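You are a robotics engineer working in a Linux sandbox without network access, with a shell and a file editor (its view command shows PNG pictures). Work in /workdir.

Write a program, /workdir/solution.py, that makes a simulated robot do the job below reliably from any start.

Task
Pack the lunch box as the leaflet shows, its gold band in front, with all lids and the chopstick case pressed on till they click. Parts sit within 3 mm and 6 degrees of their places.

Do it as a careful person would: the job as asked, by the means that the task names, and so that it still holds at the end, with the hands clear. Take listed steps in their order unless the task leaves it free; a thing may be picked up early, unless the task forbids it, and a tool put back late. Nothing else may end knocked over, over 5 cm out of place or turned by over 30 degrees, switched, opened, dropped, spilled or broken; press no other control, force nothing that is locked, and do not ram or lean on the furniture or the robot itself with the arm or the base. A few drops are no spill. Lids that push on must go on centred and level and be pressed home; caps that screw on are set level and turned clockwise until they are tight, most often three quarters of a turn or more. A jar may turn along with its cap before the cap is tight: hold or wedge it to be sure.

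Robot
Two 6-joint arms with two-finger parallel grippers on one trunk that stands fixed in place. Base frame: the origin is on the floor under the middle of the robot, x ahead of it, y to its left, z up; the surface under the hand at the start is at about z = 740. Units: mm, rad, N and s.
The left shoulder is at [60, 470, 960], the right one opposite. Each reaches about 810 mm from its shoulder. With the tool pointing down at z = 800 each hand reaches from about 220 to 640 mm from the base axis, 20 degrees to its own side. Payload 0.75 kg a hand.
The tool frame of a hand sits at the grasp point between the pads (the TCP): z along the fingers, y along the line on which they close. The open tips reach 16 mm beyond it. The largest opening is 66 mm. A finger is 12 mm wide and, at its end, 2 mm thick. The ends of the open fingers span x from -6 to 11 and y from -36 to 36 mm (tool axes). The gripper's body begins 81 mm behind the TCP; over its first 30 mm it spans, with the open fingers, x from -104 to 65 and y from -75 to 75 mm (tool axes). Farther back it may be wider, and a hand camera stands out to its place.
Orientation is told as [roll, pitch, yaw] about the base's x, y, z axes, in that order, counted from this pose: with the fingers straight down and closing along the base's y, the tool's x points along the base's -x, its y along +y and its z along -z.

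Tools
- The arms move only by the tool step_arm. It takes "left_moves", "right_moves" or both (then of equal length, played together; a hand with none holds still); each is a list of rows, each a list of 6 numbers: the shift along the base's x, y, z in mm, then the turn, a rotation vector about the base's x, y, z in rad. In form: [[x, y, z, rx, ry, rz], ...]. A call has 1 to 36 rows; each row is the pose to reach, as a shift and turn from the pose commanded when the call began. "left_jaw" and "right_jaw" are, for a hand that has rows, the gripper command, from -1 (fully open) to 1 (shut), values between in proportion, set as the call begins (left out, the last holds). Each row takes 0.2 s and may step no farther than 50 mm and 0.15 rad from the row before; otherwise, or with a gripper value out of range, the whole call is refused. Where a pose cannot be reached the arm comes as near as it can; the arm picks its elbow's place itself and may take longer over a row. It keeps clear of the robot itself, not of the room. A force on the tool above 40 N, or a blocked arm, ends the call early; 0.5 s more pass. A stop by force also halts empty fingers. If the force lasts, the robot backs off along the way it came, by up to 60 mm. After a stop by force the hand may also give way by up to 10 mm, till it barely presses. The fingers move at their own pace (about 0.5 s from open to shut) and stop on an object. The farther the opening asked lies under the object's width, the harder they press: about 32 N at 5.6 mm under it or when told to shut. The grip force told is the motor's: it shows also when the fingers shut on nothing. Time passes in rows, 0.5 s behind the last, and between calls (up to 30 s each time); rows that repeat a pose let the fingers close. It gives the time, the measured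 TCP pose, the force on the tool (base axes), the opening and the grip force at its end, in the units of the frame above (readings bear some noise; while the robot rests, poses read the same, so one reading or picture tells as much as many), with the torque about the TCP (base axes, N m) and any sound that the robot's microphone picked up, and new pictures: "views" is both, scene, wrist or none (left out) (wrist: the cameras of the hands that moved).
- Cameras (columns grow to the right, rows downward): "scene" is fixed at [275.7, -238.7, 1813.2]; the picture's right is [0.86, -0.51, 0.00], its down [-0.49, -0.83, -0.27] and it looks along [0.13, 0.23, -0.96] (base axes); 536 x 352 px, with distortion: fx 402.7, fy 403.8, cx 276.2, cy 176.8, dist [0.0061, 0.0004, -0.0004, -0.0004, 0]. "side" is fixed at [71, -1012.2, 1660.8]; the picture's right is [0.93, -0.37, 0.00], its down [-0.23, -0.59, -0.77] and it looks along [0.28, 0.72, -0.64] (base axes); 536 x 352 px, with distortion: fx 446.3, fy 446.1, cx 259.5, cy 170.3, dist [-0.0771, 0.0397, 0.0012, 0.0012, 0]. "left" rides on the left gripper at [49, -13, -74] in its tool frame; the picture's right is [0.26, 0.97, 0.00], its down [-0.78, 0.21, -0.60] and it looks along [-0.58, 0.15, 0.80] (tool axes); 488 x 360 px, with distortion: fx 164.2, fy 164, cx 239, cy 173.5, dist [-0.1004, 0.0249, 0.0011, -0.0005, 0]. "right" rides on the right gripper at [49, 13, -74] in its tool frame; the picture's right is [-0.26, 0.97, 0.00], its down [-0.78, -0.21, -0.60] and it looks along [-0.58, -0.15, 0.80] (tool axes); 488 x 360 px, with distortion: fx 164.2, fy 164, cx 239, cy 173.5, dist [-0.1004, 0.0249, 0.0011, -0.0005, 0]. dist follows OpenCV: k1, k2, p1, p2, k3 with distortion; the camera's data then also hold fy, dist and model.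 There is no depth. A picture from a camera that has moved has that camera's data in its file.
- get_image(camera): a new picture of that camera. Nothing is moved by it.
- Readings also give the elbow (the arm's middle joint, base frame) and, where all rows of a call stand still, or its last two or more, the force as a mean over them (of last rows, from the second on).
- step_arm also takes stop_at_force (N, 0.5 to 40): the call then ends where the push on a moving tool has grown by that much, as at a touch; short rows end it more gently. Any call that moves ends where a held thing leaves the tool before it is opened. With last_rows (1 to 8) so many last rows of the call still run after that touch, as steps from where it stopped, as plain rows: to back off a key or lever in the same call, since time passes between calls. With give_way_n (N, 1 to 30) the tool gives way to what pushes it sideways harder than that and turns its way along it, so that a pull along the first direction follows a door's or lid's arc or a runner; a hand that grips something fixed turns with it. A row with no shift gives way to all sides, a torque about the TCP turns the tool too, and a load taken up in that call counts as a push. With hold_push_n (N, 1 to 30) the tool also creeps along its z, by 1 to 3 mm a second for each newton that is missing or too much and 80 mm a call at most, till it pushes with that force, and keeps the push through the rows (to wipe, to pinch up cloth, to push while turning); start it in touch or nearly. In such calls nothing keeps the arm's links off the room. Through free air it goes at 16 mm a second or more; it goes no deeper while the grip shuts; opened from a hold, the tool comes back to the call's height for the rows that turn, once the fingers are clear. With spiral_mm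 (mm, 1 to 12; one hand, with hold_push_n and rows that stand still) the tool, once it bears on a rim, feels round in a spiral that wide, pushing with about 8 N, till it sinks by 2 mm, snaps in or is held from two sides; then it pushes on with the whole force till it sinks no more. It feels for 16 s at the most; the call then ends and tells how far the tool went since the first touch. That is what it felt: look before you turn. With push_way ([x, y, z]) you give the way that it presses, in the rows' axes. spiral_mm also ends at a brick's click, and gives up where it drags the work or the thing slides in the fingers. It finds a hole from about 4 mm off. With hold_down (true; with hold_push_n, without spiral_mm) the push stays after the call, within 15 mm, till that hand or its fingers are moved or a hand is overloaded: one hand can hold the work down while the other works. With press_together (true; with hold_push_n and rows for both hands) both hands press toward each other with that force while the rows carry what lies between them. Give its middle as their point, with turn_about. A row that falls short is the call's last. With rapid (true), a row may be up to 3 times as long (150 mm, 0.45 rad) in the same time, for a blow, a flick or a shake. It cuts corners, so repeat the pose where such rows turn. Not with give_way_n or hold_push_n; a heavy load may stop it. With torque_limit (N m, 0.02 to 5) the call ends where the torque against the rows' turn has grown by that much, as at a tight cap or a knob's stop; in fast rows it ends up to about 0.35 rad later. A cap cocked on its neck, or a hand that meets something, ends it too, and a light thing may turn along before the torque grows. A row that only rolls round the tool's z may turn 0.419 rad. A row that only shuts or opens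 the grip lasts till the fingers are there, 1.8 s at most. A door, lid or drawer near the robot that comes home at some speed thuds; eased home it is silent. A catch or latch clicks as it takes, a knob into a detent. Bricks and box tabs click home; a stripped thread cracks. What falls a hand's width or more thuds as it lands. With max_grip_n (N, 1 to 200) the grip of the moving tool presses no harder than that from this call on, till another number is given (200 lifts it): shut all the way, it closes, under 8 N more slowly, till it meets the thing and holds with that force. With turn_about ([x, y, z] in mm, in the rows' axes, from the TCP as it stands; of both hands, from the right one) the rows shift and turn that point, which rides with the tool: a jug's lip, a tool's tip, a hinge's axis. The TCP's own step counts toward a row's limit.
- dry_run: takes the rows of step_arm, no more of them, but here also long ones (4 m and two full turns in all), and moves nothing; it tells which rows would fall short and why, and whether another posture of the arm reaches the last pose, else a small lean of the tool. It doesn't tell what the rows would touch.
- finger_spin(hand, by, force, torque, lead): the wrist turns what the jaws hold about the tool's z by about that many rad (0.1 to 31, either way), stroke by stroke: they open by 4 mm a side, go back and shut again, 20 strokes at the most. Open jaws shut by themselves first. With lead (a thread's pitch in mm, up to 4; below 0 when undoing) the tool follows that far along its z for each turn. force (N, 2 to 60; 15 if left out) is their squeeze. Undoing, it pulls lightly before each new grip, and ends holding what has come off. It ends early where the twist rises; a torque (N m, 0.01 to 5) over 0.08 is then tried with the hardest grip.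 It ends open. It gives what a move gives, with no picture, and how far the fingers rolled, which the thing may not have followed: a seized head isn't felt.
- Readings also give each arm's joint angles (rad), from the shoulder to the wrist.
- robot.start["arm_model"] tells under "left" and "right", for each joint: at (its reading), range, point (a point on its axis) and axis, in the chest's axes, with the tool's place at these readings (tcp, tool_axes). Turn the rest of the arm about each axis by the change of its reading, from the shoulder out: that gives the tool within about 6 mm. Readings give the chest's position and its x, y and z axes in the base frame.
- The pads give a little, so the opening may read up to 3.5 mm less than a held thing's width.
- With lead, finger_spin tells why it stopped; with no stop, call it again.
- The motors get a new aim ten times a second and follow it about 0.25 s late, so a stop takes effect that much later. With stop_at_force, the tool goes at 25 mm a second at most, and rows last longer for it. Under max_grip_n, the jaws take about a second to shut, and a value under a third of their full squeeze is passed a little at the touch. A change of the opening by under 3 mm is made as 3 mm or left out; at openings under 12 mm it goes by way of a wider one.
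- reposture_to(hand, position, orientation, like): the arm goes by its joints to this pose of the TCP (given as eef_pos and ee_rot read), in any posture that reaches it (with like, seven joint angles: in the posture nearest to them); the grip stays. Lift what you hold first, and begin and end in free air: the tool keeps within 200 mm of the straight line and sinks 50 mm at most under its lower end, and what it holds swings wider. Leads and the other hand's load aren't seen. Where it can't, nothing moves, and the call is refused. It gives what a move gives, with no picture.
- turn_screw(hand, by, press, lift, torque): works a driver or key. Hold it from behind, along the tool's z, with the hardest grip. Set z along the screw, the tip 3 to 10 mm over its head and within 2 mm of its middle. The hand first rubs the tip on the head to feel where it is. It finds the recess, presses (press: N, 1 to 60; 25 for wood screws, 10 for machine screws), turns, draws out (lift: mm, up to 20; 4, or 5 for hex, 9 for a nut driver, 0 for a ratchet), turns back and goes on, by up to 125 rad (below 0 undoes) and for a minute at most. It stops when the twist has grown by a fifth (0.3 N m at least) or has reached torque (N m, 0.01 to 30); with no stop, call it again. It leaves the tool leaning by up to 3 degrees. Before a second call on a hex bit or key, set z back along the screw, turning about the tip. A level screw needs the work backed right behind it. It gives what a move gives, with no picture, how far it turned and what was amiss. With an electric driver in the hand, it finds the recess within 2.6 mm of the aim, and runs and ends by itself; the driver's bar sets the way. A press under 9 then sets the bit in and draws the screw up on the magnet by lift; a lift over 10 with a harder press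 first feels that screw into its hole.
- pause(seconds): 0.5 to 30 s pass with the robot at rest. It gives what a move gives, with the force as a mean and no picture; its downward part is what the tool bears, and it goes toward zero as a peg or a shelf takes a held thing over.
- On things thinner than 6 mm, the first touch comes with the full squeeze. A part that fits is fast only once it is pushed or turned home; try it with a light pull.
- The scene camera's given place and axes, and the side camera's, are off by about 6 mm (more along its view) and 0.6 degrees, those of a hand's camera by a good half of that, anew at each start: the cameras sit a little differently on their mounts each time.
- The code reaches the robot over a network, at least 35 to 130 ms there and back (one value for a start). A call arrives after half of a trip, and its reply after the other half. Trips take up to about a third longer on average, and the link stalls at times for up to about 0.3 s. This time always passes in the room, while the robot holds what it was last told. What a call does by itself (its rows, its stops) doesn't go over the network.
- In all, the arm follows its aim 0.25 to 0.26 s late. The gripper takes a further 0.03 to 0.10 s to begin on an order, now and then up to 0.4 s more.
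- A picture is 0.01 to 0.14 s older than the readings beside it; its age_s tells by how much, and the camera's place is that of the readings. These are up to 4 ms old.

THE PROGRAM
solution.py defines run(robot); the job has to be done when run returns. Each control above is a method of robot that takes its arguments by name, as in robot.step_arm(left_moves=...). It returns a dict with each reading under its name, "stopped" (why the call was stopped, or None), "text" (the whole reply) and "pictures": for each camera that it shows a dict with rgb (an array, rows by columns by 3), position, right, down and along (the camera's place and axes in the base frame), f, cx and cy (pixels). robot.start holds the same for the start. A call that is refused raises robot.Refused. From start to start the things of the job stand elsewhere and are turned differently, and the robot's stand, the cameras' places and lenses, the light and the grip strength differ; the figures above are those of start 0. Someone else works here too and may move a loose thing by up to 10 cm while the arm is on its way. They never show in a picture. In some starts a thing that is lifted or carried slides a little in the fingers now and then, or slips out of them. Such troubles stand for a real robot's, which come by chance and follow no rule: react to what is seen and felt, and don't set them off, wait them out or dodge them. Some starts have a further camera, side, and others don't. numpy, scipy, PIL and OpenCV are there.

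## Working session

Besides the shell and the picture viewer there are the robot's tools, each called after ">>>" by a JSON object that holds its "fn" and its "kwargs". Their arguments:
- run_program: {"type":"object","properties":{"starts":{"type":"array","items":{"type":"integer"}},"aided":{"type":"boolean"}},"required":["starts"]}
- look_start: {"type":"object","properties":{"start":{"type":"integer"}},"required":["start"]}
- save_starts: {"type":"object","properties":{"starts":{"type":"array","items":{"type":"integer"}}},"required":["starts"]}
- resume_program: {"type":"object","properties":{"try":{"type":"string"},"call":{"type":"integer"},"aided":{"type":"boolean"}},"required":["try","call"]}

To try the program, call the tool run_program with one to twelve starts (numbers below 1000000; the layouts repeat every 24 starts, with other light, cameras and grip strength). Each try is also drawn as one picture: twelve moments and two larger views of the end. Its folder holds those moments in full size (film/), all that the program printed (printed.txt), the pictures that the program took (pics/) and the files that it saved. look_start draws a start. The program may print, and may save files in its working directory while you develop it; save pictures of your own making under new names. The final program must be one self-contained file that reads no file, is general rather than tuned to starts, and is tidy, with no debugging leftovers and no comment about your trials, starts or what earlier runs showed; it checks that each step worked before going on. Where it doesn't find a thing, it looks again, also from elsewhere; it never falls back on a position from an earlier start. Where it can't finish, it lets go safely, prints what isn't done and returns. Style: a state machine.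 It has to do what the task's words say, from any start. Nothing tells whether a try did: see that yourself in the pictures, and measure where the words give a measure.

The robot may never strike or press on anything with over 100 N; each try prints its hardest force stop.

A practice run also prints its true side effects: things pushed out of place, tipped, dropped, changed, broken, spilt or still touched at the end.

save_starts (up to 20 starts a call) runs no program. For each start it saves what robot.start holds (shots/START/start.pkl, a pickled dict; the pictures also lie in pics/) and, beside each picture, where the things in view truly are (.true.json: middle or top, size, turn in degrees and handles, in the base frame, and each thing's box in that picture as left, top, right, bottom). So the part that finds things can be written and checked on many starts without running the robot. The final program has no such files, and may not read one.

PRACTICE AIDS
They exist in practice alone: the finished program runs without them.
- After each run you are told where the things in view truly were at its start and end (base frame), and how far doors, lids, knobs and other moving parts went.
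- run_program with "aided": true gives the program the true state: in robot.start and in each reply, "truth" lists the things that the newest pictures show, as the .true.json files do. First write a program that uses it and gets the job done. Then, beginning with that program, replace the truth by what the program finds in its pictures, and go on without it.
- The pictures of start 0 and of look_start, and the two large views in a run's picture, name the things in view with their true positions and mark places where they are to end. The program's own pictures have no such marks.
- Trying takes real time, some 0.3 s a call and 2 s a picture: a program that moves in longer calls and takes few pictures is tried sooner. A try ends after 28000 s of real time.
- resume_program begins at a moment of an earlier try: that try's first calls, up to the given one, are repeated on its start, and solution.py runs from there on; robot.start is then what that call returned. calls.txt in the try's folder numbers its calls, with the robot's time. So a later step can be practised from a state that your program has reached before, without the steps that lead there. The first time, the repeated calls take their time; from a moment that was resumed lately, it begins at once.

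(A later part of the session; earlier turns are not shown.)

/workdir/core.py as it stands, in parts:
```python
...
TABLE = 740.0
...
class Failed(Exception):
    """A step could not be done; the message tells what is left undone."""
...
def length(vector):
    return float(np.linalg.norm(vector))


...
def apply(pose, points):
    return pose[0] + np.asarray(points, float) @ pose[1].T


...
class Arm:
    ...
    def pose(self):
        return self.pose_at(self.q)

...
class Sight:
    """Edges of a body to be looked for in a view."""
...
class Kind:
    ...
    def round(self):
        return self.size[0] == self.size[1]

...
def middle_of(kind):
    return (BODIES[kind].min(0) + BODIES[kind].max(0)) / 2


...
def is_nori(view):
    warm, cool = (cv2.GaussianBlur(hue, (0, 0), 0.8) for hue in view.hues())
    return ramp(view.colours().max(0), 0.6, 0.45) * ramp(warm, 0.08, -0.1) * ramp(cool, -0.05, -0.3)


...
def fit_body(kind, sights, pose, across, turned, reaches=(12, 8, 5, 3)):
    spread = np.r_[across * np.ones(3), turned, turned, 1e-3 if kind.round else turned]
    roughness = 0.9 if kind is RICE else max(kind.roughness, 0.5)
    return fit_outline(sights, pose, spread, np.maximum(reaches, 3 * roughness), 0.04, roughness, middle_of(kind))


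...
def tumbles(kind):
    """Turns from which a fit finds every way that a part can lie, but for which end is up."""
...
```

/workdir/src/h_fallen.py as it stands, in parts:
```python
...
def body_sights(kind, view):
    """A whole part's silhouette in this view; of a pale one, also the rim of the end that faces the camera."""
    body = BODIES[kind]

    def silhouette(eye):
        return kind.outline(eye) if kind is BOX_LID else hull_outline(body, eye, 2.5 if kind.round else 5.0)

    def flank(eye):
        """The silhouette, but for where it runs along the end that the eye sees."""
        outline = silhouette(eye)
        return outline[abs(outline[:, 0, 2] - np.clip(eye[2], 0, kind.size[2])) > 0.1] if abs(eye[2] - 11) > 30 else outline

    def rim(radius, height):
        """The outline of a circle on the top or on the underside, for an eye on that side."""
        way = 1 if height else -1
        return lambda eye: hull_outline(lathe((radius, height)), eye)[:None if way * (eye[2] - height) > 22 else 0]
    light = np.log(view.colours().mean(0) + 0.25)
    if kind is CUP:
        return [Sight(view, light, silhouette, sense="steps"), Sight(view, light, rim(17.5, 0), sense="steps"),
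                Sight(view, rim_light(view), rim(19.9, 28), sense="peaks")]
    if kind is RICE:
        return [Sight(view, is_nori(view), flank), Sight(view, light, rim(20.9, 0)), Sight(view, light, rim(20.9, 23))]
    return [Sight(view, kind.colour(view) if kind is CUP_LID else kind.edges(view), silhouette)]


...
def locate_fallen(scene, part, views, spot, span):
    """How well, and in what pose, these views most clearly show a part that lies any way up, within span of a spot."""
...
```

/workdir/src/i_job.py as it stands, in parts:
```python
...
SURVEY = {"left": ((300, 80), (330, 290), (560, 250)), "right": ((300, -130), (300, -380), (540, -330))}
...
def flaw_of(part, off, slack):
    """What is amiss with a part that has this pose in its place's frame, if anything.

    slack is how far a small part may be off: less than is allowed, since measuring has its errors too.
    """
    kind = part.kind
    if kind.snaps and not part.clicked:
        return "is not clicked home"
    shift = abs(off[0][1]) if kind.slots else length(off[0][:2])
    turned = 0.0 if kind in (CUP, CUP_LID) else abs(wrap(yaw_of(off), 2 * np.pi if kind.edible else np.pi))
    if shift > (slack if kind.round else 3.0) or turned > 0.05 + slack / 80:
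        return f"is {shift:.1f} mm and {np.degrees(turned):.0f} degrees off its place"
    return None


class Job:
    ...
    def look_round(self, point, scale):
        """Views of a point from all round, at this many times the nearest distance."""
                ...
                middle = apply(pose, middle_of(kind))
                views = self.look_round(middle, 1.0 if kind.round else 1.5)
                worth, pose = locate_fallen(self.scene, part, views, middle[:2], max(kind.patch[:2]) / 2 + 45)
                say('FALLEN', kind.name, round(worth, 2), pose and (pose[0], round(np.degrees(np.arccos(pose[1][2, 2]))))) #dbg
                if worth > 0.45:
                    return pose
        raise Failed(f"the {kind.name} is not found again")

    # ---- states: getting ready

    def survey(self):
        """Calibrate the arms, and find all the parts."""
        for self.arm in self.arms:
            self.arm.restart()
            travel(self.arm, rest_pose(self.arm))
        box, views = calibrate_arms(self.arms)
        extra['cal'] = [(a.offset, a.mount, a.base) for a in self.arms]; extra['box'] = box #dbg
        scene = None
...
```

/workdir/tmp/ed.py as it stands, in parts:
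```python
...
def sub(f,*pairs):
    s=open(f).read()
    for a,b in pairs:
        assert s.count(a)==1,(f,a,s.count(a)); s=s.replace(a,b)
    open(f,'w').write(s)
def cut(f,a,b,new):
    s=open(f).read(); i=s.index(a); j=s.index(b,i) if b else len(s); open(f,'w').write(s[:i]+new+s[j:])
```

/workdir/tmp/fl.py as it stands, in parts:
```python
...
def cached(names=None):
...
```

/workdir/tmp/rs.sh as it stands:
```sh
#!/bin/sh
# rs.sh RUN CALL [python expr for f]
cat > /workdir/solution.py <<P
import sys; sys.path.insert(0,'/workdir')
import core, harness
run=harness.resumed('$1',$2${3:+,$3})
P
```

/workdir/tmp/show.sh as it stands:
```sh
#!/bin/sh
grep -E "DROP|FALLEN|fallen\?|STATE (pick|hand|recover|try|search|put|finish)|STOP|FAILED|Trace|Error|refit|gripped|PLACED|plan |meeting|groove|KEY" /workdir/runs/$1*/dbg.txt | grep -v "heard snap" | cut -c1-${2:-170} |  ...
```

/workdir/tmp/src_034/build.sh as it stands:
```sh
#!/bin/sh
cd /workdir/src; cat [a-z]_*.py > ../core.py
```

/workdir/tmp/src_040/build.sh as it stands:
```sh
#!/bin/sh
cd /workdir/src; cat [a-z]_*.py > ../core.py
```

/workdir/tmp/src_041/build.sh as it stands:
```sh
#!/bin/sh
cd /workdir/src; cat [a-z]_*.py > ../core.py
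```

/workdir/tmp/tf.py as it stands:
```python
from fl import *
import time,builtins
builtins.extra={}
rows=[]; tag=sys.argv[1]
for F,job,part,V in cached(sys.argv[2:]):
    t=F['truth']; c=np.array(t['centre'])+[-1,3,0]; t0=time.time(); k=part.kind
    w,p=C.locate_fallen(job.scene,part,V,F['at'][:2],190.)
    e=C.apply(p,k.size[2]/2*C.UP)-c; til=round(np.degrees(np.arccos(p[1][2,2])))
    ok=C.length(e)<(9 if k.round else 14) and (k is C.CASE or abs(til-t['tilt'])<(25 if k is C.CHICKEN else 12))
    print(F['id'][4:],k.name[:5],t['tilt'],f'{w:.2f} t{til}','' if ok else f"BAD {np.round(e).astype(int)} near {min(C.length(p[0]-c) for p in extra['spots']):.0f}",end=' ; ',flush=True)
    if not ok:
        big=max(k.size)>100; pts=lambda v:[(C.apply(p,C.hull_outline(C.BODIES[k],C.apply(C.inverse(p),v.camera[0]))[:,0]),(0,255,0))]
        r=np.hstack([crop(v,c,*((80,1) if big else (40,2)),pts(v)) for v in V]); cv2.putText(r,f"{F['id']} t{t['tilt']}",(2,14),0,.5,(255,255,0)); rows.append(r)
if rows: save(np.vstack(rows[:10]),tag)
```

```bash
cd /workdir/tmp; cat > t2.py <<'E'
from fl import *
builtins.extra={}
k=C.RICE; old=C.body_sights
ker=cv2.getStructuringElement(cv2.MORPH_ELLIPSE,(7,7))
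def variant(a,b,close,rimsense='falls'):
    def f(v):
        S=old(k,v); n=C.is_nori(v)
        if close: n=cv2.morphologyEx(n,cv2.MORPH_CLOSE,ker)
        S[0].image=a*n-b*S[1].image
        return S
    return f
V_=[variant(1,0,0),variant(1,0,1),variant(.5,1,1),variant(.3,1,1),variant(.3,1,0),variant(.15,1,1)]
for F,job,part,V in cached(['rice']):
    c=np.array(F['truth']['centre'])+[-1,3,0]; out=[]
    for f in V_:
        S=[s for v in V for s in f(v)]
        fits=[C.fit_body(k,S,(c+[4,-4,3]-R@C.middle_of(k),R),15.,.5) for R in C.tumbles(k)]
        b=max(fits,key=lambda f:f.support); n=sum(f.support>b.support-.05 for f in fits)
        out.append(f"{b.support:.2f} n{n} e{C.length(C.apply(b.pose,C.middle_of(k))-c):.0f} t{np.degrees(np.arccos(abs(b.pose[1][2,2]))):.0f}")
    print(F['id'][4:],F['truth']['tilt'],' | '.join(out),flush=True)
E
python t2.py
```

```text
105.4 6 0.76 n4 e2 t4 | 0.76 n4 e2 t4 | 0.78 n4 e3 t5 | 0.79 n4 e3 t5 | 0.80 n4 e3 t5 | 0.76 n4 e3 t5
112.0 180 0.68 n5 e0 t1 | 0.68 n5 e0 t1 | 0.88 n5 e0 t2 | 0.88 n5 e0 t2 | 0.88 n5 e0 t2 | 0.88 n5 e0 t2
112.7 180 0.73 n4 e2 t0 | 0.73 n4 e2 t1 | 0.88 n4 e1 t3 | 0.88 n5 e1 t3 | 0.88 n4 e1 t3 | 0.87 n5 e1 t3
113.8 74 0.65 n2 e5 t74 | 0.65 n2 e5 t74 | 0.73 n2 e4 t74 | 0.75 n3 e4 t74 | 0.75 n3 e4 t74 | 0.73 n4 e4 t74
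114.2 180 0.75 n4 e9 t4 | 0.75 n4 e9 t5 | 0.81 n2 e8 t3 | 0.84 n2 e9 t8 | 0.84 n2 e9 t8 | 0.84 n2 e9 t8
114.6 84 0.71 n2 e8 t82 | 0.70 n2 e8 t82 | 0.82 n1 e8 t83 | 0.82 n1 e8 t82 | 0.82 n1 e8 t82 | 0.77 n1 e8 t82
115.0 93 0.61 n3 e3 t87 | 0.61 n3 e3 t87 | 0.72 n3 e3 t87 | 0.74 n3 e3 t89 | 0.74 n3 e3 t89 | 0.64 n1 e3 t87
100_1006.0 93 0.64 n3 e3 t83 | 0.64 n3 e3 t82 | 0.86 n3 e2 t84 | 0.85 n3 e2 t86 | 0.85 n3 e2 t86 | 0.85 n3 e2 t86
100_1095.0 90 0.53 n6 e5 t90 | 0.55 n4 e5 t80 | 0.77 n7 e3 t89 | 0.80 n5 e2 t89 | 0.79 n6 e2 t89 | 0.81 n6 e2 t89
100_1113.0 90 0.58 n3 e5 t77 | 0.58 n3 e5 t77 | 0.80 n4 e3 t83 | 0.81 n4 e2 t85 | 0.81 n5 e2 t85 | 0.84 n4 e2 t85
100_1259.0 90 0.54 n3 e5 t84 | 0.53 n5 e5 t84 | 0.84 n5 e3 t82 | 0.85 n5 e3 t82 | 0.85 n5 e3 t82 | 0.87 n5 e3 t82
```

```bash
cd /workdir/tmp; cat > e1.py <<'E'
from ed import *
sub('h_fallen.py',("return [Sight(view, is_nori(view), flank), Sight(view, light, rim(20.9, 0)), Sight(view, light, rim(20.9, 23))]",
"return [Sight(view, 0.3 * is_nori(view) - light, flank)] + [Sight(view, light, rim(20.9, height)) for height in (0, 23)]"))
E
python e1.py; sh ../src/build.sh
cat > tj.py <<'E'
"junk test: look for a kind in views where none has fallen"
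from fl import *
import copy
builtins.extra={}
name=sys.argv[1]; step=int(sys.argv[2])
for n,(F,job,part,V) in enumerate(cached()):
    if part.kind.name==name or n%step: continue
    real=next(p for p in job.scene.parts if p.kind.name==name); ghost=C.replace(real)
    w,p=C.locate_fallen(job.scene,ghost,V,F['at'][:2],220.)
    print(F['id'][4:],part.kind.name[:4],f'{w:.2f}',p and np.round(p[0]).astype(int),end=' ; ',flush=True)
E
(python tf.py a rice > o1.txt &) ; python tj.py "rice roll" 5; sleep 5; echo; cat o1.txt
```

```text
105.0 croq 0.38 [380 -73 774] ; 105.5 kimc 0.41 [378 -44 790] ; 105.10 chop 0.54 [654  26 766] ; 112.4 cup  0.39 [ 311 -273  779] ; 112.9 chop 0.51 [219 -98 826] ; 113.5 cup  0.35 [266 -99 785] ; 113.10 chop 0.51 [ 571 -175  768] ; 114.4 kimc 0.40 [ 340 -189  789] ; 114.9 box  0.52 [ 377 -128  775] ; 115.4 kimc 0.36 [ 453 -337  763] ; 115.9 chop 0.52 [ 433 -177  796] ; 118.0 long 0.49 [720 -15 769] ; 
105.4 rice  6 0.73 t5  ; 112.0 rice  180 0.81 t180  ; 112.7 rice  180 0.81 t180  ; 113.8 rice  74 0.70 t74  ; 114.2 rice  180 0.81 t174  ; 114.6 rice  84 0.79 t82  ; 115.0 rice  93 0.66 t91  ; 100_1006.0 rice  93 0.79 t94  ; 100_1095.0 rice  90 0.75 t91  ; 100_1113.0 rice  90 0.79 t97  ; 100_1259.0 rice  90 0.80 t92  ; 
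```

```bash
cd /workdir/tmp; cat > e1.py <<'E'
from ed import *
cut('i_job.py',"        kind = part.kind\n        for spot in (part.astray[:2],)","\n    # ---- states: getting ready",'''        kind, best = part.kind, (0.45, None)
        for spot in (part.astray[:2],) + SURVEY["left"] + SURVEY["right"]:
            views = self.look_round(np.r_[spot, TABLE + 15], 1.5)
            worth, pose = locate_fallen(self.scene, part, views, np.array(spot), 220.0)
            say('fallen?', round(worth, 2), pose and (pose[0], pose[1][:, 2])) #dbg
            if worth > 0.35:
                middle = apply(pose, middle_of(kind))
                views = self.look_round(middle, 1.0 if kind.round else 1.5)
                closer = locate_fallen(self.scene, part, views, middle[:2], max(kind.patch[:2]) / 2 + 45)
                say('FALLEN', kind.name, round(closer[0], 2), closer[1] and (closer[1][0], round(np.degrees(np.arccos(closer[1][1][2, 2]))))) #dbg
                best = max(best, closer, key=lambda option: option[0])
            if best[0] > 0.6:
                break
        if best[1] is None:
            raise Failed(f"the {kind.name} is not found again")
        return best[1]
''')
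E
python e1.py; sh ../src/build.sh; sh rs.sh 036_start100 359 "harness.drill([6,8,10],tip=1.0)"
```

```text
(no output)
```

>>> {"fn": "resume_program", "kwargs": {"try": "036_start100", "call": 359, "aided": true}}

```text
start 100: the program ran to its end; ended at 2465 s after 954 calls; force stops 2, the hardest at 46 N; side effects: none; picture: runs/046_start100/film.png
truly, at the start (base frame, mm): lunch box middle [497.0, -27.0, 767.0], turned -84.0 degrees; long divider middle [623.0, 255.0, 767.0], turned -94.0 degrees; short divider middle [575.0, 258.0, 767.0], turned -94.0 degrees; small croquette middle [346.0, 319.0, 757.0], turned -87.0 degrees; small croquette middle [426.0, 323.0, 757.0], turned -87.0 degrees; chicken bite middle [350.0, 250.0, 760.0], turned -87.0 degrees; chicken bite middle [430.0, 254.0, 760.0], turned -87.0 degrees; rice roll slice middle [354.0, 183.0, 755.0], turned -87.0 degrees; rice roll slice middle [434.0, 187.0, 755.0], turned -87.0 degrees; kimchi cup middle [320.0, 85.0, 754.0], turned -48.0 degrees; kimchi cup middle [298.0, -277.0, 754.0], turned 59.0 degrees; cup lid middle [317.0, -51.0, 745.0], turned 74.0 degrees; cup lid middle [315.0, -195.0, 745.0], turned -100.0 degrees; lunch box lid middle [514.0, -308.0, 757.0], turned -97.0 degrees; chopstick case middle [370.0, -336.0, 749.0], turned -86.0 degrees; steel food tray middle [390.0, 253.0, 745.0], turned -87.0 degrees
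truly, at the end (base frame, mm): lunch box middle [321.0, 15.0, 767.0], turned -92.0 degrees; long divider middle [320.0, 15.0, 767.0], turned -92.0 degrees; short divider middle [321.0, 15.0, 767.0], turned -2.0 degrees; small croquette middle [346.0, 319.0, 757.0], turned -87.0 degrees; small croquette middle [426.0, 323.0, 757.0], turned -87.0 degrees; chicken bite middle [350.0, 250.0, 760.0], turned -87.0 degrees; chicken bite middle [430.0, 254.0, 760.0], turned -87.0 degrees; rice roll slice middle [354.0, 183.0, 755.0], turned -87.0 degrees; rice roll slice middle [280.0, 46.0, 755.0], turned -92.0 degrees; kimchi cup middle [278.0, -15.0, 758.0], turned -94.0 degrees; kimchi cup middle [298.0, -277.0, 754.0], turned 59.0 degrees; cup lid middle [277.0, -15.0, 772.0], turned -97.0 degrees; cup lid middle [315.0, -195.0, 745.0], turned -100.0 degrees; lunch box lid middle [514.0, -308.0, 757.0], turned -97.0 degrees; chopstick case middle [370.0, -336.0, 749.0], turned -86.0 degrees; steel food tray middle [390.0, 253.0, 745.0], turned -87.0 degrees
truly, parts that move: pizza box left lid wing turns from 90 (shut) to 0 (open) degrees: 0 at the start, 0 to 0 on the way, 0 at the end; pizza box lid flap turns from 90 (shut) to 0 (open) degrees: 0 at the start, 0 to 0 on the way, 0 at the end
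```

```bash
cd /workdir; sed -i 's/STATE (pick|hand|recover|try|search|put|finish)/STATE (hand|try|put|finish)/; s/|fallen\\?//' tmp/show.sh; sh tmp/show.sh 046
```

```text
[359 0s] plan left 1.7 [ 0.  0. 18.] 0.0 True
[376 696s] gripped 38.2 2.4 [ 0.7  0.  -2.2 -0.2 -0.2 -0.5]
[388 723s] DROP rice roll 0.41 [380.1 136.2 843.5] box 13 -> ([452.0, 184.0, 755.0], -89.0, 180, 62)
[430 792s] FALLEN rice roll 0.87 (([452.3, 182.9, 766.9]), 180)
[430 792s]   meeting 142
[430 792s] plan left 0.4 [ 0.   0.  11.5] 180.0 False
[434 815s]   refit [ 0.6  0.5 -1.9  1.1 -2.5  0. ] 1.0 73
[445 830s] gripped 37.1 3.6 [ 0.2  0.5 -1.  -0.  -0.3  0.2]
[447 834s] STATE hand_over rice roll
[462 872s]   refit [ -8.7  -7.8  -4.8 -13.7   0.2  15.9] 0.53 41
[470 884s]   refit [ 0.1  3.  -0.1 -5.3 -0.1  5.4] 0.42 33
[477 895s] gripped 36.4 3.8 [ 3.  -1.1  0.7 -0.1 -0.2 -0.3]
[478 897s] STOPPED stopped in row 2 (right hand): the held thing left the tool; the commanded pose is now the measured one
[479 899s] KEY heard thud
[528 997s] FALLEN rice roll 0.87 (([473. ,  43.6, 763. ]), 180)
[528 997s]   meeting 143
[528 997s] plan left 1.7 [ 0.   0.  11.5] 170.0 False
[533 1023s]   refit [ 1.7  0.8 -3.1  0.6 -2.1  0. ] 1.0 76
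[546 1040s] gripped 37.8 2.4 [-0.3 -1.4 -2.4  0.1 -0.2  0.2]
[548 1044s] STATE hand_over rice roll
[558 1075s]   refit [-1.7  6.5 -1.8 -6.7  1.1 12.2] 0.71 55
[565 1084s]   refit [ 3.2  0.8 -1.4 -0.3 -1.3 -5.9] 0.81 46
[573 1098s] gripped 36.4 4.0 [-1.5 -1.2  0.1 -1.5  0.4 -0.3]
[580 1122s] plan right 2.6 [-0.7 -1.2 15. ] 0.0 False
[585 1131s]   refit [ 2.1  2.1  2.1 10.3 -1.9  0. ] 0.88 43
[589 1137s]   refit [-0.6 -0.2  0.5 -0.2  0.9  0. ] 0.83 40
[637 1227s] FALLEN rice roll 0.85 (([277.9, -21.3, 744.2]), 0)
[640 1236s] plan right 9.8 [ 0.  0. 18.] 5.0 True
[640 1236s] plan right 9.8 [ 0.  0. 18.] 5.0 True
[652 1259s] STOPPED stopped in row 7 (right hand): the force on the tool passed its limit at 45 N (the readings are from after the stop); the commanded pose is now the me
[652 1259s] KEY stops so far 1, the hardest at 45 N
[653 1260s] KEY stops so far 1, the hardest at 45 N
[654 1262s] KEY stops so far 1, the hardest at 45 N
[655 1263s] KEY stops so far 1, the hardest at 45 N
[656 1267s] KEY stops so far 1, the hardest at 45 N
[657 1271s] KEY stops so far 1, the hardest at 45 N
[658 1272s] KEY stops so far 1, the hardest at 45 N
[660 1274s] KEY stops so far 1, the hardest at 45 N
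[661 1275s] KEY stops so far 1, the hardest at 45 N
[663 1278s] KEY stops so far 1, the hardest at 45 N
[664 1282s] KEY stops so far 1, the hardest at 45 N
[665 1283s] KEY stops so far 1, the hardest at 45 N
[666 1283s] plan right 10.1 [ 0.  0. 18.] 0.0 True
[667 1289s] KEY stops so far 1, the hardest at 45 N
[668 1290s] KEY stops so far 1, the hardest at 45 N
[670 1292s] KEY stops so far 1, the hardest at 45 N
[671 1293s] KEY stops so far 1, the hardest at 45 N
[673 1295s] KEY stops so far 1, the hardest at 45 N
[674 1297s] KEY stops so far 1, the hardest at 45 N
[675 1299s] KEY stops so far 1, the hardest at 45 N
[676 1302s] KEY stops so far 1, the hardest at 45 N
[677 1304s] STOPPED stopped in row 7 (right hand): the force on the tool passed its limit at 46 N (the readings are from after the stop); the commanded pose is now the me
[677 1304s] KEY stops so far 2, the hardest at 46 N
[678 1306s] KEY stops so far 2, the hardest at 46 N
[679 1308s] KEY stops so far 2, the hardest at 46 N
[680 1308s] KEY stops so far 2, the hardest at 46 N
[681 1312s] KEY stops so far 2, the hardest at 46 N
[682 1316s] KEY stops so far 2, the hardest at 46 N
[683 1317s] KEY stops so far 2, the hardest at 46 N
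[685 1319s] KEY stops so far 2, the hardest at 46 N
[686 1320s] KEY stops so far 2, the hardest at 46 N
[688 1324s] KEY stops so far 2, the hardest at 46 N
[689 1328s] KEY stops so far 2, the hardest at 46 N
[690 1329s] KEY stops so far 2, the hardest at 46 N
[691 1329s] plan left 11.0 [ 0.  0. 18.] 10.0 True
[692 1333s] KEY stops so far 2, the hardest at 46 N
[693 1337s] KEY stops so far 2, the hardest at 46 N
[694 1338s] KEY stops so far 2, the hardest at 46 N
[696 1340s] KEY stops so far 2, the hardest at 46 N
[697 1341s] KEY stops so far 2, the hardest at 46 N
[699 1342s] KEY stops so far 2, the hardest at 46 N
[700 1345s] KEY stops so far 2, the hardest at 46 N
[701 1347s] KEY stops so far 2, the hardest at 46 N
[702 1349s] KEY stops so far 2, the hardest at 46 N
[703 1350s] KEY stops so far 2, the hardest at 46 N
[704 1351s] KEY stops so far 2, the hardest at 46 N
[705 1354s] KEY stops so far 2, the hardest at 46 N
[705 1354s] gripped 37.8 2.3 [-0.4  0.4  0.7  0.5 -0.  -0. ]
[706 1356s] KEY stops so far 2, the hardest at 46 N
[707 1357s] KEY stops so far 2, the hardest at 46 N
[708 1362s] KEY stops so far 2, the hardest at 46 N
[709 1364s] KEY stops so far 2, the hardest at 46 N
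[710 1365s] KEY stops so far 2, the hardest at 46 N
[712 1368s] KEY stops so far 2, the hardest at 46 N
[713 1370s] KEY stops so far 2, the hardest at 46 N
[714 1371s] KEY stops so far 2, the hardest at 46 N
[716 1373s] KEY stops so far 2, the hardest at 46 N
[717 1375s] KEY stops so far 2, the hardest at 46 N
[718 1378s] KEY stops so far 2, the hardest at 46 N
[719 1380s] KEY stops so far 2, the hardest at 46 N
[720 1382s] KEY stops so far 2, the hardest at 46 N
[721 1384s] KEY stops so far 2, the hardest at 46 N
[722 1385s] KEY stops so far 2, the hardest at 46 N
[723 1386s] KEY stops so far 2, the hardest at 46 N
[725 1392s] KEY stops so far 2, the hardest at 46 N
[726 1393s] KEY stops so far 2, the hardest at 46 N
[727 1393s] PLACED rice roll [0.2 0.5 0. ] 0.7 False None
[727 1393s] plan right 0.7 [ 0.  0. 21.] 0.0 True
[728 1397s] KEY stops so far 2, the hardest at 46 N
[729 1400s] KEY stops so far 2, the hardest at 46 N
[730 1401s] KEY stops so far 2, the hardest at 46 N
[732 1403s] KEY stops so far 2, the hardest at 46 N
[733 1404s] KEY stops so far 2, the hardest at 46 N
[735 1406s] KEY stops so far 2, the hardest at 46 N
[736 1407s] KEY stops so far 2, the hardest at 46 N
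[738 1408s] KEY stops so far 2, the hardest at 46 N
[739 1411s] KEY stops so far 2, the hardest at 46 N
[740 1413s] KEY stops so far 2, the hardest at 46 N
[741 1415s] KEY stops so far 2, the hardest at 46 N
[742 1416s] KEY stops so far 2, the hardest at 46 N
[743 1420s] KEY stops so far 2, the hardest at 46 N
[743 1420s] gripped 39.6 6.9 [ 0.3  0.9 -1.1  0.  -0.2 -0.6]
[744 1421s] KEY stops so far 2, the hardest at 46 N
[745 1423s] KEY stops so far 2, the hardest at 46 N
[746 1424s] KEY stops so far 2, the hardest at 46 N
[747 1426s] KEY stops so far 2, the hardest at 46 N
[748 1430s] KEY stops so far 2, the hardest at 46 N
[749 1433s] KEY stops so far 2, the hardest at 46 N
[750 1433s] KEY stops so far 2, the hardest at 46 N
[751 1435s] KEY stops so far 2, the hardest at 46 N
[752 1437s] KEY stops so far 2, the hardest at 46 N
[753 1442s] KEY stops so far 2, the hardest at 46 N
[755 1442s] DROP kimchi cup 0.18 [ 430.8 -225.6  843.4] box 123 -> ([673.0, -68.0, 759.0], 175.0, 84, 267)
[756 1444s] KEY stops so far 2, the hardest at 46 N
[757 1445s] KEY stops so far 2, the hardest at 46 N
[758 1446s] KEY stops so far 2, the hardest at 46 N
[759 1449s] KEY stops so far 2, the hardest at 46 N
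[760 1453s] KEY stops so far 2, the hardest at 46 N
[761 1454s] KEY stops so far 2, the hardest at 46 N
[763 1458s] KEY stops so far 2, the hardest at 46 N
[764 1460s] KEY stops so far 2, the hardest at 46 N
[765 1462s] KEY stops so far 2, the hardest at 46 N
[767 1464s] KEY stops so far 2, the hardest at 46 N
[768 1465s] KEY stops so far 2, the hardest at 46 N
[770 1468s] KEY stops so far 2, the hardest at 46 N
[771 1469s] KEY stops so far 2, the hardest at 46 N
[773 1472s] KEY stops so far 2, the hardest at 46 N
[774 1474s] KEY stops so far 2, the hardest at 46 N
[776 1476s] KEY stops so far 2, the hardest at 46 N
[777 1478s] KEY stops so far 2, the hardest at 46 N
[779 1480s] KEY stops so far 2, the hardest at 46 N
[780 1482s] KEY stops so far 2, the hardest at 46 N
[782 1500s] KEY stops so far 2, the hardest at 46 N
[783 1501s] KEY stops so far 2, the hardest at 46 N
[785 1503s] KEY stops so far 2, the hardest at 46 N
[786 1504s] KEY stops so far 2, the hardest at 46 N
[788 1506s] KEY stops so far 2, the hardest at 46 N
[789 1507s] KEY stops so far 2, the hardest at 46 N
[791 1510s] KEY stops so far 2, the hardest at 46 N
[792 1511s] KEY stops so far 2, the hardest at 46 N
[794 1514s] KEY stops so far 2, the hardest at 46 N
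[795 1515s] KEY stops so far 2, the hardest at 46 N
[797 1518s] KEY stops so far 2, the hardest at 46 N
[798 1519s] KEY stops so far 2, the hardest at 46 N
[799 1519s] FALLEN kimchi cup 0.69 (([674.5, -82.8, 757.4]), 83)
[799 1519s]   meeting 110
[799 1519s] plan right 12.4 [-4.   4.  11.9] 111.0 False
[800 1536s] KEY stops so far 2, the hardest at 46 N
[801 1538s] KEY stops so far 2, the hardest at 46 N
[802 1540s] KEY stops so far 2, the hardest at 46 N
[803 1542s] KEY stops so far 2, the hardest at 46 N
[804 1542s]   refit [-1.3  0.5  0.1 -0.2  0.  -0.4] 0.65 60
[805 1543s] KEY stops so far 2, the hardest at 46 N
[806 1545s] KEY stops so far 2, the hardest at 46 N
[807 1546s] KEY stops so far 2, the hardest at 46 N
[808 1547s] KEY stops so far 2, the hardest at 46 N
[809 1548s] KEY stops so far 2, the hardest at 46 N
[810 1550s] KEY stops so far 2, the hardest at 46 N
[811 1550s] KEY stops so far 2, the hardest at 46 N
[812 1552s] KEY stops so far 2, the hardest at 46 N
[813 1552s] KEY stops so far 2, the hardest at 46 N
[814 1554s] KEY stops so far 2, the hardest at 46 N
[815 1555s] KEY stops so far 2, the hardest at 46 N
[816 1556s] KEY stops so far 2, the hardest at 46 N
[817 1557s] KEY stops so far 2, the hardest at 46 N
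[818 1558s] KEY stops so far 2, the hardest at 46 N
[819 1559s] KEY stops so far 2, the hardest at 46 N
[820 1560s] KEY stops so far 2, the hardest at 46 N
[821 1561s] KEY stops so far 2, the hardest at 46 N
[822 1562s] KEY stops so far 2, the hardest at 46 N
[823 1563s] KEY stops so far 2, the hardest at 46 N
[824 1564s] KEY stops so far 2, the hardest at 46 N
[825 1565s] KEY stops so far 2, the hardest at 46 N
[826 1566s] KEY stops so far 2, the hardest at 46 N
[827 1567s] KEY stops so far 2, the hardest at 46 N
[828 1568s] KEY stops so far 2, the hardest at 46 N
[829 1569s] KEY stops so far 2, the hardest at 46 N
[830 1570s] KEY stops so far 2, the hardest at 46 N
[831 1571s] KEY stops so far 2, the hardest at 46 N
[832 1574s] KEY stops so far 2, the hardest at 46 N
[832 1574s] gripped 37.1 6.6 [ 0.4  0.8  0.5  0.4 -0.2 -0.4]
[833 1576s] KEY stops so far 2, the hardest at 46 N
[834 1578s] KEY stops so far 2, the hardest at 46 N
[834 1578s] STATE hand_over kimchi cup
[835 1583s] KEY stops so far 2, the hardest at 46 N
[836 1586s] KEY stops so far 2, the hardest at 46 N
[837 1590s] KEY stops so far 2, the hardest at 46 N
[838 1597s] KEY stops so far 2, the hardest at 46 N
[839 1602s] KEY stops so far 2, the hardest at 46 N
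[840 1606s] KEY stops so far 2, the hardest at 46 N
[841 1610s] KEY stops so far 2, the hardest at 46 N
[842 1611s] KEY stops so far 2, the hardest at 46 N
[843 1612s] KEY stops so far 2, the hardest at 46 N
[844 1615s] KEY stops so far 2, the hardest at 46 N
[845 1616s] KEY stops so far 2, the hardest at 46 N
[846 1617s] KEY stops so far 2, the hardest at 46 N
[847 1618s] KEY stops so far 2, the hardest at 46 N
[848 1619s] KEY stops so far 2, the hardest at 46 N
[849 1620s] KEY stops so far 2, the hardest at 46 N
[850 1620s]   refit [-1.   2.4 -0.2 -0.3 -0.1 -1.3] 0.76 78
[851 1623s] KEY stops so far 2, the hardest at 46 N
[852 1624s] KEY stops so far 2, the hardest at 46 N
[853 1625s] KEY stops so far 2, the hardest at 46 N
[854 1626s] KEY stops so far 2, the hardest at 46 N
[855 1627s] KEY stops so far 2, the hardest at 46 N
[856 1628s] KEY stops so far 2, the hardest at 46 N
[857 1628s]   refit [-0.4  0.9 -1.1  2.   1.2  1.3] 0.63 64
[858 1630s] KEY stops so far 2, the hardest at 46 N
[859 1632s] KEY stops so far 2, the hardest at 46 N
[860 1633s] KEY stops so far 2, the hardest at 46 N
[861 1634s] KEY stops so far 2, the hardest at 46 N
[862 1635s] KEY stops so far 2, the hardest at 46 N
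[863 1636s] KEY stops so far 2, the hardest at 46 N
[864 1637s] KEY stops so far 2, the hardest at 46 N
[865 1641s] KEY stops so far 2, the hardest at 46 N
[865 1641s] gripped 37.8 6.9 [ 1.4 -1.1  0.7 -0.8 -1.   0.8]
[866 1643s] KEY stops so far 2, the hardest at 46 N
[867 1645s] KEY stops so far 2, the hardest at 46 N
[868 1648s] KEY stops so far 2, the hardest at 46 N
[869 1650s] KEY stops so far 2, the hardest at 46 N
[870 1652s] KEY stops so far 2, the hardest at 46 N
[871 1657s] KEY stops so far 2, the hardest at 46 N
[872 1661s] KEY stops so far 2, the hardest at 46 N
[873 1666s] KEY stops so far 2, the hardest at 46 N
[874 1673s] KEY stops so far 2, the hardest at 46 N
[874 1673s] plan left 0.2 [-0.7 -0.7 12.4] 0.0 False
[875 1675s] KEY stops so far 2, the hardest at 46 N
[876 1678s] KEY stops so far 2, the hardest at 46 N
[877 1680s] KEY stops so far 2, the hardest at 46 N
[878 1681s] KEY stops so far 2, the hardest at 46 N
[879 1681s]   refit [ 2.1 -0.7 -2.8  1.8  0.2 -0. ] 0.65 42
[880 1684s] KEY stops so far 2, the hardest at 46 N
[881 1686s] KEY stops so far 2, the hardest at 46 N
[882 1687s] KEY stops so far 2, the hardest at 46 N
[883 1687s]   refit [ 0.  -0.  -0.2  0.1  0.2 -0. ] 0.69 45
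[884 1689s] KEY stops so far 2, the hardest at 46 N
[885 1691s] KEY stops so far 2, the hardest at 46 N
[886 1694s] KEY stops so far 2, the hardest at 46 N
[887 1695s] KEY stops so far 2, the hardest at 46 N
[888 1697s] KEY stops so far 2, the hardest at 46 N
[889 1699s] KEY stops so far 2, the hardest at 46 N
[890 1701s] KEY stops so far 2, the hardest at 46 N
[891 1702s] KEY stops so far 2, the hardest at 46 N
[893 1705s] KEY stops so far 2, the hardest at 46 N
[894 1706s] KEY stops so far 2, the hardest at 46 N
[896 1708s] KEY stops so far 2, the hardest at 46 N
[897 1709s] KEY stops so far 2, the hardest at 46 N
[899 1712s] KEY stops so far 2, the hardest at 46 N
[900 1713s] KEY stops so far 2, the hardest at 46 N
[902 1716s] KEY stops so far 2, the hardest at 46 N
[903 1718s] KEY stops so far 2, the hardest at 46 N
[905 1721s] KEY stops so far 2, the hardest at 46 N
[906 1722s] KEY stops so far 2, the hardest at 46 N
[908 1725s] KEY stops so far 2, the hardest at 46 N
[909 1726s] KEY stops so far 2, the hardest at 46 N
[911 1749s] KEY stops so far 2, the hardest at 46 N
[912 1750s] KEY stops so far 2, the hardest at 46 N
[914 1752s] KEY stops so far 2, the hardest at 46 N
[915 1754s] KEY stops so far 2, the hardest at 46 N
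[917 1757s] KEY stops so far 2, the hardest at 46 N
[918 1758s] KEY stops so far 2, the hardest at 46 N
[920 1761s] KEY stops so far 2, the hardest at 46 N
[921 1762s] KEY stops so far 2, the hardest at 46 N
[923 1767s] KEY stops so far 2, the hardest at 46 N
[924 1768s] KEY stops so far 2, the hardest at 46 N
[926 1772s] KEY stops so far 2, the hardest at 46 N
[927 1773s] KEY stops so far 2, the hardest at 46 N
[928 1773s] FALLEN kimchi cup 0.83 (([432.3, 188. , 744.3]), 0)
[929 1790s] KEY stops so far 2, the hardest at 46 N
< truncated lines 280-358 >
...46 N
[1018 1938s] KEY stops so far 2, the hardest at 46 N
[1020 1941s] KEY stops so far 2, the hardest at 46 N
[1021 1942s] KEY stops so far 2, the hardest at 46 N
[1023 1945s] KEY stops so far 2, the hardest at 46 N
[1024 1946s] KEY stops so far 2, the hardest at 46 N
[1026 1949s] KEY stops so far 2, the hardest at 46 N
[1027 1950s] KEY stops so far 2, the hardest at 46 N
[1028 1950s]   groove 0.14221582
[1029 1955s] KEY stops so far 2, the hardest at 46 N
[1030 1956s] KEY stops so far 2, the hardest at 46 N
[1032 1958s] KEY stops so far 2, the hardest at 46 N
[1033 1959s] KEY stops so far 2, the hardest at 46 N
[1035 1962s] KEY stops so far 2, the hardest at 46 N
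[1036 1964s] KEY stops so far 2, the hardest at 46 N
[1038 1967s] KEY stops so far 2, the hardest at 46 N
[1039 1968s] KEY stops so far 2, the hardest at 46 N
[1041 1971s] KEY stops so far 2, the hardest at 46 N
[1042 1972s] KEY stops so far 2, the hardest at 46 N
[1044 1976s] KEY stops so far 2, the hardest at 46 N
[1045 1977s] KEY stops so far 2, the hardest at 46 N
[1046 1977s]   groove 0.2481741
[1046 1977s] FALLEN cup lid 0.71 (([ 274. , -123.6,  750.3]), 180)
[1046 1977s]   meeting 136
[1046 1977s] plan right 2.2 [ 0.   1.  -0.9] 170.0 False
[1047 1988s] KEY stops so far 2, the hardest at 46 N
[1048 1991s] KEY stops so far 2, the hardest at 46 N
[1049 1992s] KEY stops so far 2, the hardest at 46 N
[1050 1992s]   refit [-0.3  0.7  0.8  0.6  0.4  0. ] 0.89 51
[1051 1993s] KEY stops so far 2, the hardest at 46 N
[1052 1995s] KEY stops so far 2, the hardest at 46 N
[1053 1996s] KEY stops so far 2, the hardest at 46 N
[1054 1997s] KEY stops so far 2, the hardest at 46 N
[1055 1998s] KEY stops so far 2, the hardest at 46 N
[1056 1999s] KEY stops so far 2, the hardest at 46 N
[1057 2000s] KEY stops so far 2, the hardest at 46 N
[1058 2002s] KEY stops so far 2, the hardest at 46 N
[1059 2002s] KEY stops so far 2, the hardest at 46 N
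[1060 2004s] KEY stops so far 2, the hardest at 46 N
[1061 2005s] KEY stops so far 2, the hardest at 46 N
[1062 2006s] KEY stops so far 2, the hardest at 46 N
[1063 2007s] KEY stops so far 2, the hardest at 46 N
[1064 2010s] KEY stops so far 2, the hardest at 46 N
[1064 2010s] gripped 46.4 8.9 [ 0.   0.8 -2.3 -0.4  0.1 -0.5]
[1065 2012s] KEY stops so far 2, the hardest at 46 N
[1066 2014s] KEY stops so far 2, the hardest at 46 N
[1066 2014s] STATE hand_over cup lid
[1067 2021s] KEY stops so far 2, the hardest at 46 N
[1068 2024s] KEY stops so far 2, the hardest at 46 N
[1069 2028s] KEY stops so far 2, the hardest at 46 N
[1070 2034s] KEY stops so far 2, the hardest at 46 N
[1071 2042s] KEY stops so far 2, the hardest at 46 N
[1072 2046s] KEY stops so far 2, the hardest at 46 N
[1073 2047s] KEY stops so far 2, the hardest at 46 N
[1074 2048s] KEY stops so far 2, the hardest at 46 N
[1075 2049s] KEY stops so far 2, the hardest at 46 N
[1076 2050s] KEY stops so far 2, the hardest at 46 N
[1077 2051s] KEY stops so far 2, the hardest at 46 N
[1078 2053s] KEY stops so far 2, the hardest at 46 N
[1079 2055s] KEY stops so far 2, the hardest at 46 N
[1080 2056s] KEY stops so far 2, the hardest at 46 N
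[1081 2057s] KEY stops so far 2, the hardest at 46 N
[1082 2058s] KEY stops so far 2, the hardest at 46 N
[1083 2058s]   refit [-3.7  7.6 -1.7  2.9  0.3  2.6] 0.91 53
[1084 2060s] KEY stops so far 2, the hardest at 46 N
[1085 2061s] KEY stops so far 2, the hardest at 46 N
[1086 2062s] KEY stops so far 2, the hardest at 46 N
[1087 2063s] KEY stops so far 2, the hardest at 46 N
[1088 2064s] KEY stops so far 2, the hardest at 46 N
[1089 2065s] KEY stops so far 2, the hardest at 46 N
[1090 2066s] KEY stops so far 2, the hardest at 46 N
[1091 2066s]   refit [ 0.2 -2.2  0.7 -1.4 -0.2 -1.8] 0.71 41
[1092 2068s] KEY stops so far 2, the hardest at 46 N
[1093 2070s] KEY stops so far 2, the hardest at 46 N
[1094 2071s] KEY stops so far 2, the hardest at 46 N
[1095 2072s] KEY stops so far 2, the hardest at 46 N
[1096 2073s] KEY stops so far 2, the hardest at 46 N
[1097 2074s] KEY stops so far 2, the hardest at 46 N
[1098 2075s] KEY stops so far 2, the hardest at 46 N
[1099 2082s] KEY stops so far 2, the hardest at 46 N
[1099 2082s] gripped 0.0 3.9 [ 0.2  0.6  2.2 -0.4 -0.4 -2. ]
[1100 2084s] KEY stops so far 2, the hardest at 46 N
[1101 2086s] KEY stops so far 2, the hardest at 46 N
[1102 2089s] KEY stops so far 2, the hardest at 46 N
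[1103 2091s] KEY stops so far 2, the hardest at 46 N
[1104 2094s] KEY stops so far 2, the hardest at 46 N
[1105 2101s] KEY stops so far 2, the hardest at 46 N
[1106 2105s] KEY stops so far 2, the hardest at 46 N
[1107 2111s] KEY stops so far 2, the hardest at 46 N
[1107 2111s] STATE try_again cup lid
[1108 2116s] KEY stops so far 2, the hardest at 46 N
[1108 2116s] STATE hand_over cup lid
[1109 2119s] KEY stops so far 2, the hardest at 46 N
[1110 2121s] KEY stops so far 2, the hardest at 46 N
[1111 2125s] KEY stops so far 2, the hardest at 46 N
[1112 2131s] KEY stops so far 2, the hardest at 46 N
[1113 2138s] KEY stops so far 2, the hardest at 46 N
[1114 2142s] KEY stops so far 2, the hardest at 46 N
[1115 2143s] KEY stops so far 2, the hardest at 46 N
[1116 2144s] KEY stops so far 2, the hardest at 46 N
[1117 2145s] KEY stops so far 2, the hardest at 46 N
[1118 2146s] KEY stops so far 2, the hardest at 46 N
[1119 2148s] KEY stops so far 2, the hardest at 46 N
[1120 2150s] KEY stops so far 2, the hardest at 46 N
[1121 2151s] KEY stops so far 2, the hardest at 46 N
[1122 2152s] KEY stops so far 2, the hardest at 46 N
[1123 2153s] KEY stops so far 2, the hardest at 46 N
[1124 2153s]   refit [-6.2  6.6 -8.2  3.   0.3  3.1] 1.0 58
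[1125 2155s] KEY stops so far 2, the hardest at 46 N
[1126 2157s] KEY stops so far 2, the hardest at 46 N
[1127 2158s] KEY stops so far 2, the hardest at 46 N
[1128 2159s] KEY stops so far 2, the hardest at 46 N
[1129 2160s] KEY stops so far 2, the hardest at 46 N
[1130 2161s] KEY stops so far 2, the hardest at 46 N
[1131 2162s] KEY stops so far 2, the hardest at 46 N
[1132 2162s]   refit [-0.4 -2.9  0.6 -2.9 -0.2 -0.2] 0.74 43
[1133 2163s] KEY stops so far 2, the hardest at 46 N
[1134 2165s] KEY stops so far 2, the hardest at 46 N
[1135 2166s] KEY stops so far 2, the hardest at 46 N
[1136 2167s] KEY stops so far 2, the hardest at 46 N
[1137 2175s] KEY stops so far 2, the hardest at 46 N
[1137 2175s] gripped 49.0 8.9 [ 1.1 -2.  -0.6 -0.5  0.1  0.2]
[1138 2176s] KEY stops so far 2, the hardest at 46 N
[1139 2179s] KEY stops so far 2, the hardest at 46 N
[1140 2181s] KEY stops so far 2, the hardest at 46 N
[1141 2184s] KEY stops so far 2, the hardest at 46 N
[1142 2186s] KEY stops so far 2, the hardest at 46 N
[1143 2193s] KEY stops so far 2, the hardest at 46 N
[1144 2198s] KEY stops so far 2, the hardest at 46 N
[1145 2204s] KEY stops so far 2, the hardest at 46 N
[1145 2204s] plan left 0.2 [ 1.1 -1.1  6. ] 0.0 False
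[1146 2206s] KEY stops so far 2, the hardest at 46 N
[1147 2210s] KEY stops so far 2, the hardest at 46 N
[1148 2211s] KEY stops so far 2, the hardest at 46 N
[1149 2212s] KEY stops so far 2, the hardest at 46 N
[1150 2212s]   refit [-0.4 -0.9 -2.6 -6.6  6.3  0.1] 0.98 43
[1151 2215s] KEY stops so far 2, the hardest at 46 N
[1152 2218s] KEY stops so far 2, the hardest at 46 N
[1153 2219s] KEY stops so far 2, the hardest at 46 N
[1154 2219s]   refit [ 0.1  0.1 -0.2 -0.7  0.7 -0. ] 0.98 44
[1155 2221s] KEY stops so far 2, the hardest at 46 N
[1156 2223s] KEY stops so far 2, the hardest at 46 N
[1157 2226s] KEY stops so far 2, the hardest at 46 N
[1158 2228s] KEY stops so far 2, the hardest at 46 N
[1159 2230s] KEY stops so far 2, the hardest at 46 N
[1160 2232s] KEY stops so far 2, the hardest at 46 N
[1161 2233s] KEY stops so far 2, the hardest at 46 N
[1162 2234s] KEY stops so far 2, the hardest at 46 N
[1164 2237s] KEY stops so far 2, the hardest at 46 N
[1165 2238s] KEY stops so far 2, the hardest at 46 N
[1167 2240s] KEY stops so far 2, the hardest at 46 N
[1168 2241s] KEY stops so far 2, the hardest at 46 N
[1170 2244s] KEY stops so far 2, the hardest at 46 N
[1171 2245s] KEY stops so far 2, the hardest at 46 N
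[1173 2248s] KEY stops so far 2, the hardest at 46 N
[1174 2250s] KEY stops so far 2, the hardest at 46 N
[1176 2252s] KEY stops so far 2, the hardest at 46 N
[1177 2254s] KEY stops so far 2, the hardest at 46 N
[1179 2256s] KEY stops so far 2, the hardest at 46 N
[1180 2258s] KEY stops so far 2, the hardest at 46 N
[1181 2258s]   groove 0.0067468234
[1182 2262s] KEY stops so far 2, the hardest at 46 N
[1183 2263s] KEY stops so far 2, the hardest at 46 N
[1185 2266s] KEY stops so far 2, the hardest at 46 N
[1186 2267s] KEY stops so far 2, the hardest at 46 N
[1188 2270s] KEY stops so far 2, the hardest at 46 N
[1189 2271s] KEY stops so far 2, the hardest at 46 N
[1191 2274s] KEY stops so far 2, the hardest at 46 N
[1192 2276s] KEY stops so far 2, the hardest at 46 N
[1194 2281s] KEY stops so far 2, the hardest at 46 N
[1195 2282s] KEY stops so far 2, the hardest at 46 N
[1197 2285s] KEY stops so far 2, the hardest at 46 N
[1198 2286s] KEY stops so far 2, the hardest at 46 N
[1199 2286s]   groove 0.011638565
[1199 2286s] FALLEN cup lid 0.8 (([433. , 187.3, 744.5]), 0)
[1200 2292s] KEY stops so far 2, the hardest at 46 N
[1201 2293s] KEY stops so far 2, the hardest at 46 N
[1202 2293s] plan left 2.7 [0. 0. 7.] 0.0 True
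[1202 2293s] plan left 2.7 [0. 0. 7.] 0.0 True
[1203 2296s] KEY stops so far 2, the hardest at 46 N
[1204 2297s] KEY stops so far 2, the hardest at 46 N
[1206 2299s] KEY stops so far 2, the hardest at 46 N
[1207 2300s] KEY stops so far 2, the hardest at 46 N
[1209 2302s] KEY stops so far 2, the hardest at 46 N
[1210 2304s] KEY stops so far 2, the hardest at 46 N
[1212 2305s] KEY stops so far 2, the hardest at 46 N
[1213 2307s] KEY stops so far 2, the hardest at 46 N
[1214 2309s] KEY stops so far 2, the hardest at 46 N
[1215 2310s] KEY stops so far 2, the hardest at 46 N
[1216 2311s] KEY stops so far 2, the hardest at 46 N
[1217 2314s] KEY stops so far 2, the hardest at 46 N
[1217 2314s] gripped 46.4 6.9 [-0.3  1.6 -1.9  0.1  0.1 -0.2]
[1218 2316s] KEY stops so far 2, the hardest at 46 N
[1219 2318s] KEY stops so far 2, the hardest at 46 N
[1220 2322s] KEY stops so far 2, the hardest at 46 N
[1221 2324s] KEY stops so far 2, the hardest at 46 N
[1222 2325s] KEY stops so far 2, the hardest at 46 N
[1224 2328s] KEY stops so far 2, the hardest at 46 N
[1225 2330s] KEY stops so far 2, the hardest at 46 N
[1226 2331s] KEY stops so far 2, the hardest at 46 N
[1228 2333s] KEY stops so far 2, the hardest at 46 N
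[1229 2335s] KEY stops so far 2, the hardest at 46 N
[1230 2338s] KEY stops so far 2, the hardest at 46 N
[1231 2338s] KEY stops so far 2, the hardest at 46 N
[1232 2340s] KEY stops so far 2, the hardest at 46 N
[1233 2340s] KEY stops so far 2, the hardest at 46 N
[1234 2342s] KEY stops so far 2, the hardest at 46 N
[1235 2343s] KEY stops so far 2, the hardest at 46 N
[1236 2344s] KEY stops so far 2, the hardest at 46 N
[1237 2345s] KEY stops so far 2, the hardest at 46 N
[1238 2346s] KEY stops so far 2, the hardest at 46 N
[1239 2347s] KEY stops so far 2, the hardest at 46 N
[1240 2348s] KEY stops so far 2, the hardest at 46 N
[1241 2349s] KEY stops so far 2, the hardest at 46 N
[1242 2350s] KEY stops so far 2, the hardest at 46 N
[1243 2352s] KEY stops so far 2, the hardest at 46 N
[1244 2354s] KEY stops so far 2, the hardest at 46 N
[1245 2355s] KEY stops so far 2, the hardest at 46 N
[1246 2356s] KEY stops so far 2, the hardest at 46 N
[1248 2358s] KEY stops so far 2, the hardest at 46 N
[1249 2362s] KEY stops so far 2, the hardest at 46 N
[1250 2368s] KEY stops so far 2, the hardest at 46 N
[1251 2371s] KEY stops so far 2, the hardest at 46 N
[1252 2373s] KEY stops so far 2, the hardest at 46 N
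[1253 2375s] KEY stops so far 2, the hardest at 46 N
[1254 2376s] KEY stops so far 2, the hardest at 46 N
[1255 2377s] KEY stops so far 2, the hardest at 46 N
[1256 2378s] KEY stops so far 2, the hardest at 46 N
[1257 2379s] KEY stops so far 2, the hardest at 46 N
[1258 2380s] KEY stops so far 2, the hardest at 46 N
[1259 2381s] KEY stops so far 2, the hardest at 46 N
[1260 2382s] KEY stops so far 2, the hardest at 46 N
[1261 2383s] KEY stops so far 2, the hardest at 46 N
[1262 2384s] KEY stops so far 2, the hardest at 46 N
[1263 2385s] KEY stops so far 2, the hardest at 46 N
[1264 2386s] KEY stops so far 2, the hardest at 46 N
[1265 2387s] KEY stops so far 2, the hardest at 46 N
[1266 2388s] KEY stops so far 2, the hardest at 46 N
[1267 2389s] KEY stops so far 2, the hardest at 46 N
[1268 2390s] KEY stops so far 2, the hardest at 46 N
[1269 2391s] KEY stops so far 2, the hardest at 46 N
[1270 2392s] KEY stops so far 2, the hardest at 46 N
[1271 2393s] KEY stops so far 2, the hardest at 46 N
[1272 2394s] KEY stops so far 2, the hardest at 46 N
[1273 2395s] KEY stops so far 2, the hardest at 46 N
[1274 2396s] KEY stops so far 2, the hardest at 46 N
[1275 2397s] KEY stops so far 2, the hardest at 46 N
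[1276 2400s] KEY stops so far 2, the hardest at 46 N
[1277 2402s] KEY stops so far 2, the hardest at 46 N
[1278 2403s] KEY stops so far 2, the hardest at 46 N
[1279 2404s] KEY stops so far 2, the hardest at 46 N
[1281 2410s] KEY stops so far 2, the hardest at 46 N
[1282 2411s] KEY stops so far 2, the hardest at 46 N
[1283 2411s] PLACED cup lid [-2.1 -2.5  0. ] 0.2 True is 3.3 mm and 0 degrees off its place
[1283 2411s] plan right 3.4 [0. 0. 7.] 0.0 True
[1284 2415s] KEY stops so far 2, the hardest at 46 N
[1285 2421s] KEY stops so far 2, the hardest at 46 N
[1286 2422s] KEY stops so far 2, the hardest at 46 N
[1288 2424s] KEY stops so far 2, the hardest at 46 N
[1289 2425s] KEY stops so far 2, the hardest at 46 N
[1291 2427s] KEY stops so far 2, the hardest at 46 N
[1292 2429s] KEY stops so far 2, the hardest at 46 N
[1293 2431s] KEY stops so far 2, the hardest at 46 N
[1294 2434s] KEY stops so far 2, the hardest at 46 N
[1295 2436s] KEY stops so far 2, the hardest at 46 N
[1296 2438s] KEY stops so far 2, the hardest at 46 N
[1296 2438s] gripped 46.4 5.8 [-0.2 -0.   0.6 -0.1  0.1  0.3]
[1297 2439s] KEY stops so far 2, the hardest at 46 N
[1298 2440s] KEY stops so far 2, the hardest at 46 N
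[1299 2441s] KEY stops so far 2, the hardest at 46 N
[1300 2442s] KEY stops so far 2, the hardest at 46 N
[1301 2443s] KEY stops so far 2, the hardest at 46 N
[1302 2444s] KEY stops so far 2, the hardest at 46 N
[1303 2446s] KEY stops so far 2, the hardest at 46 N
[1304 2448s] KEY stops so far 2, the hardest at 46 N
[1305 2450s] KEY stops so far 2, the hardest at 46 N
[1306 2452s] KEY stops so far 2, the hardest at 46 N
[1307 2453s] KEY stops so far 2, the hardest at 46 N
[1309 2458s] KEY stops so far 2, the hardest at 46 N
[1310 2459s] KEY stops so far 2, the hardest at 46 N
[1311 2459s] PLACED cup lid [ 0.5 -0.2  0. ] 1.4 True None
[1311 2459s] STATE finish 
[1312 2461s] KEY stops so far 2, the hardest at 46 N
[1313 2465s] KEY stops so far 2, the hardest at 46 N
```

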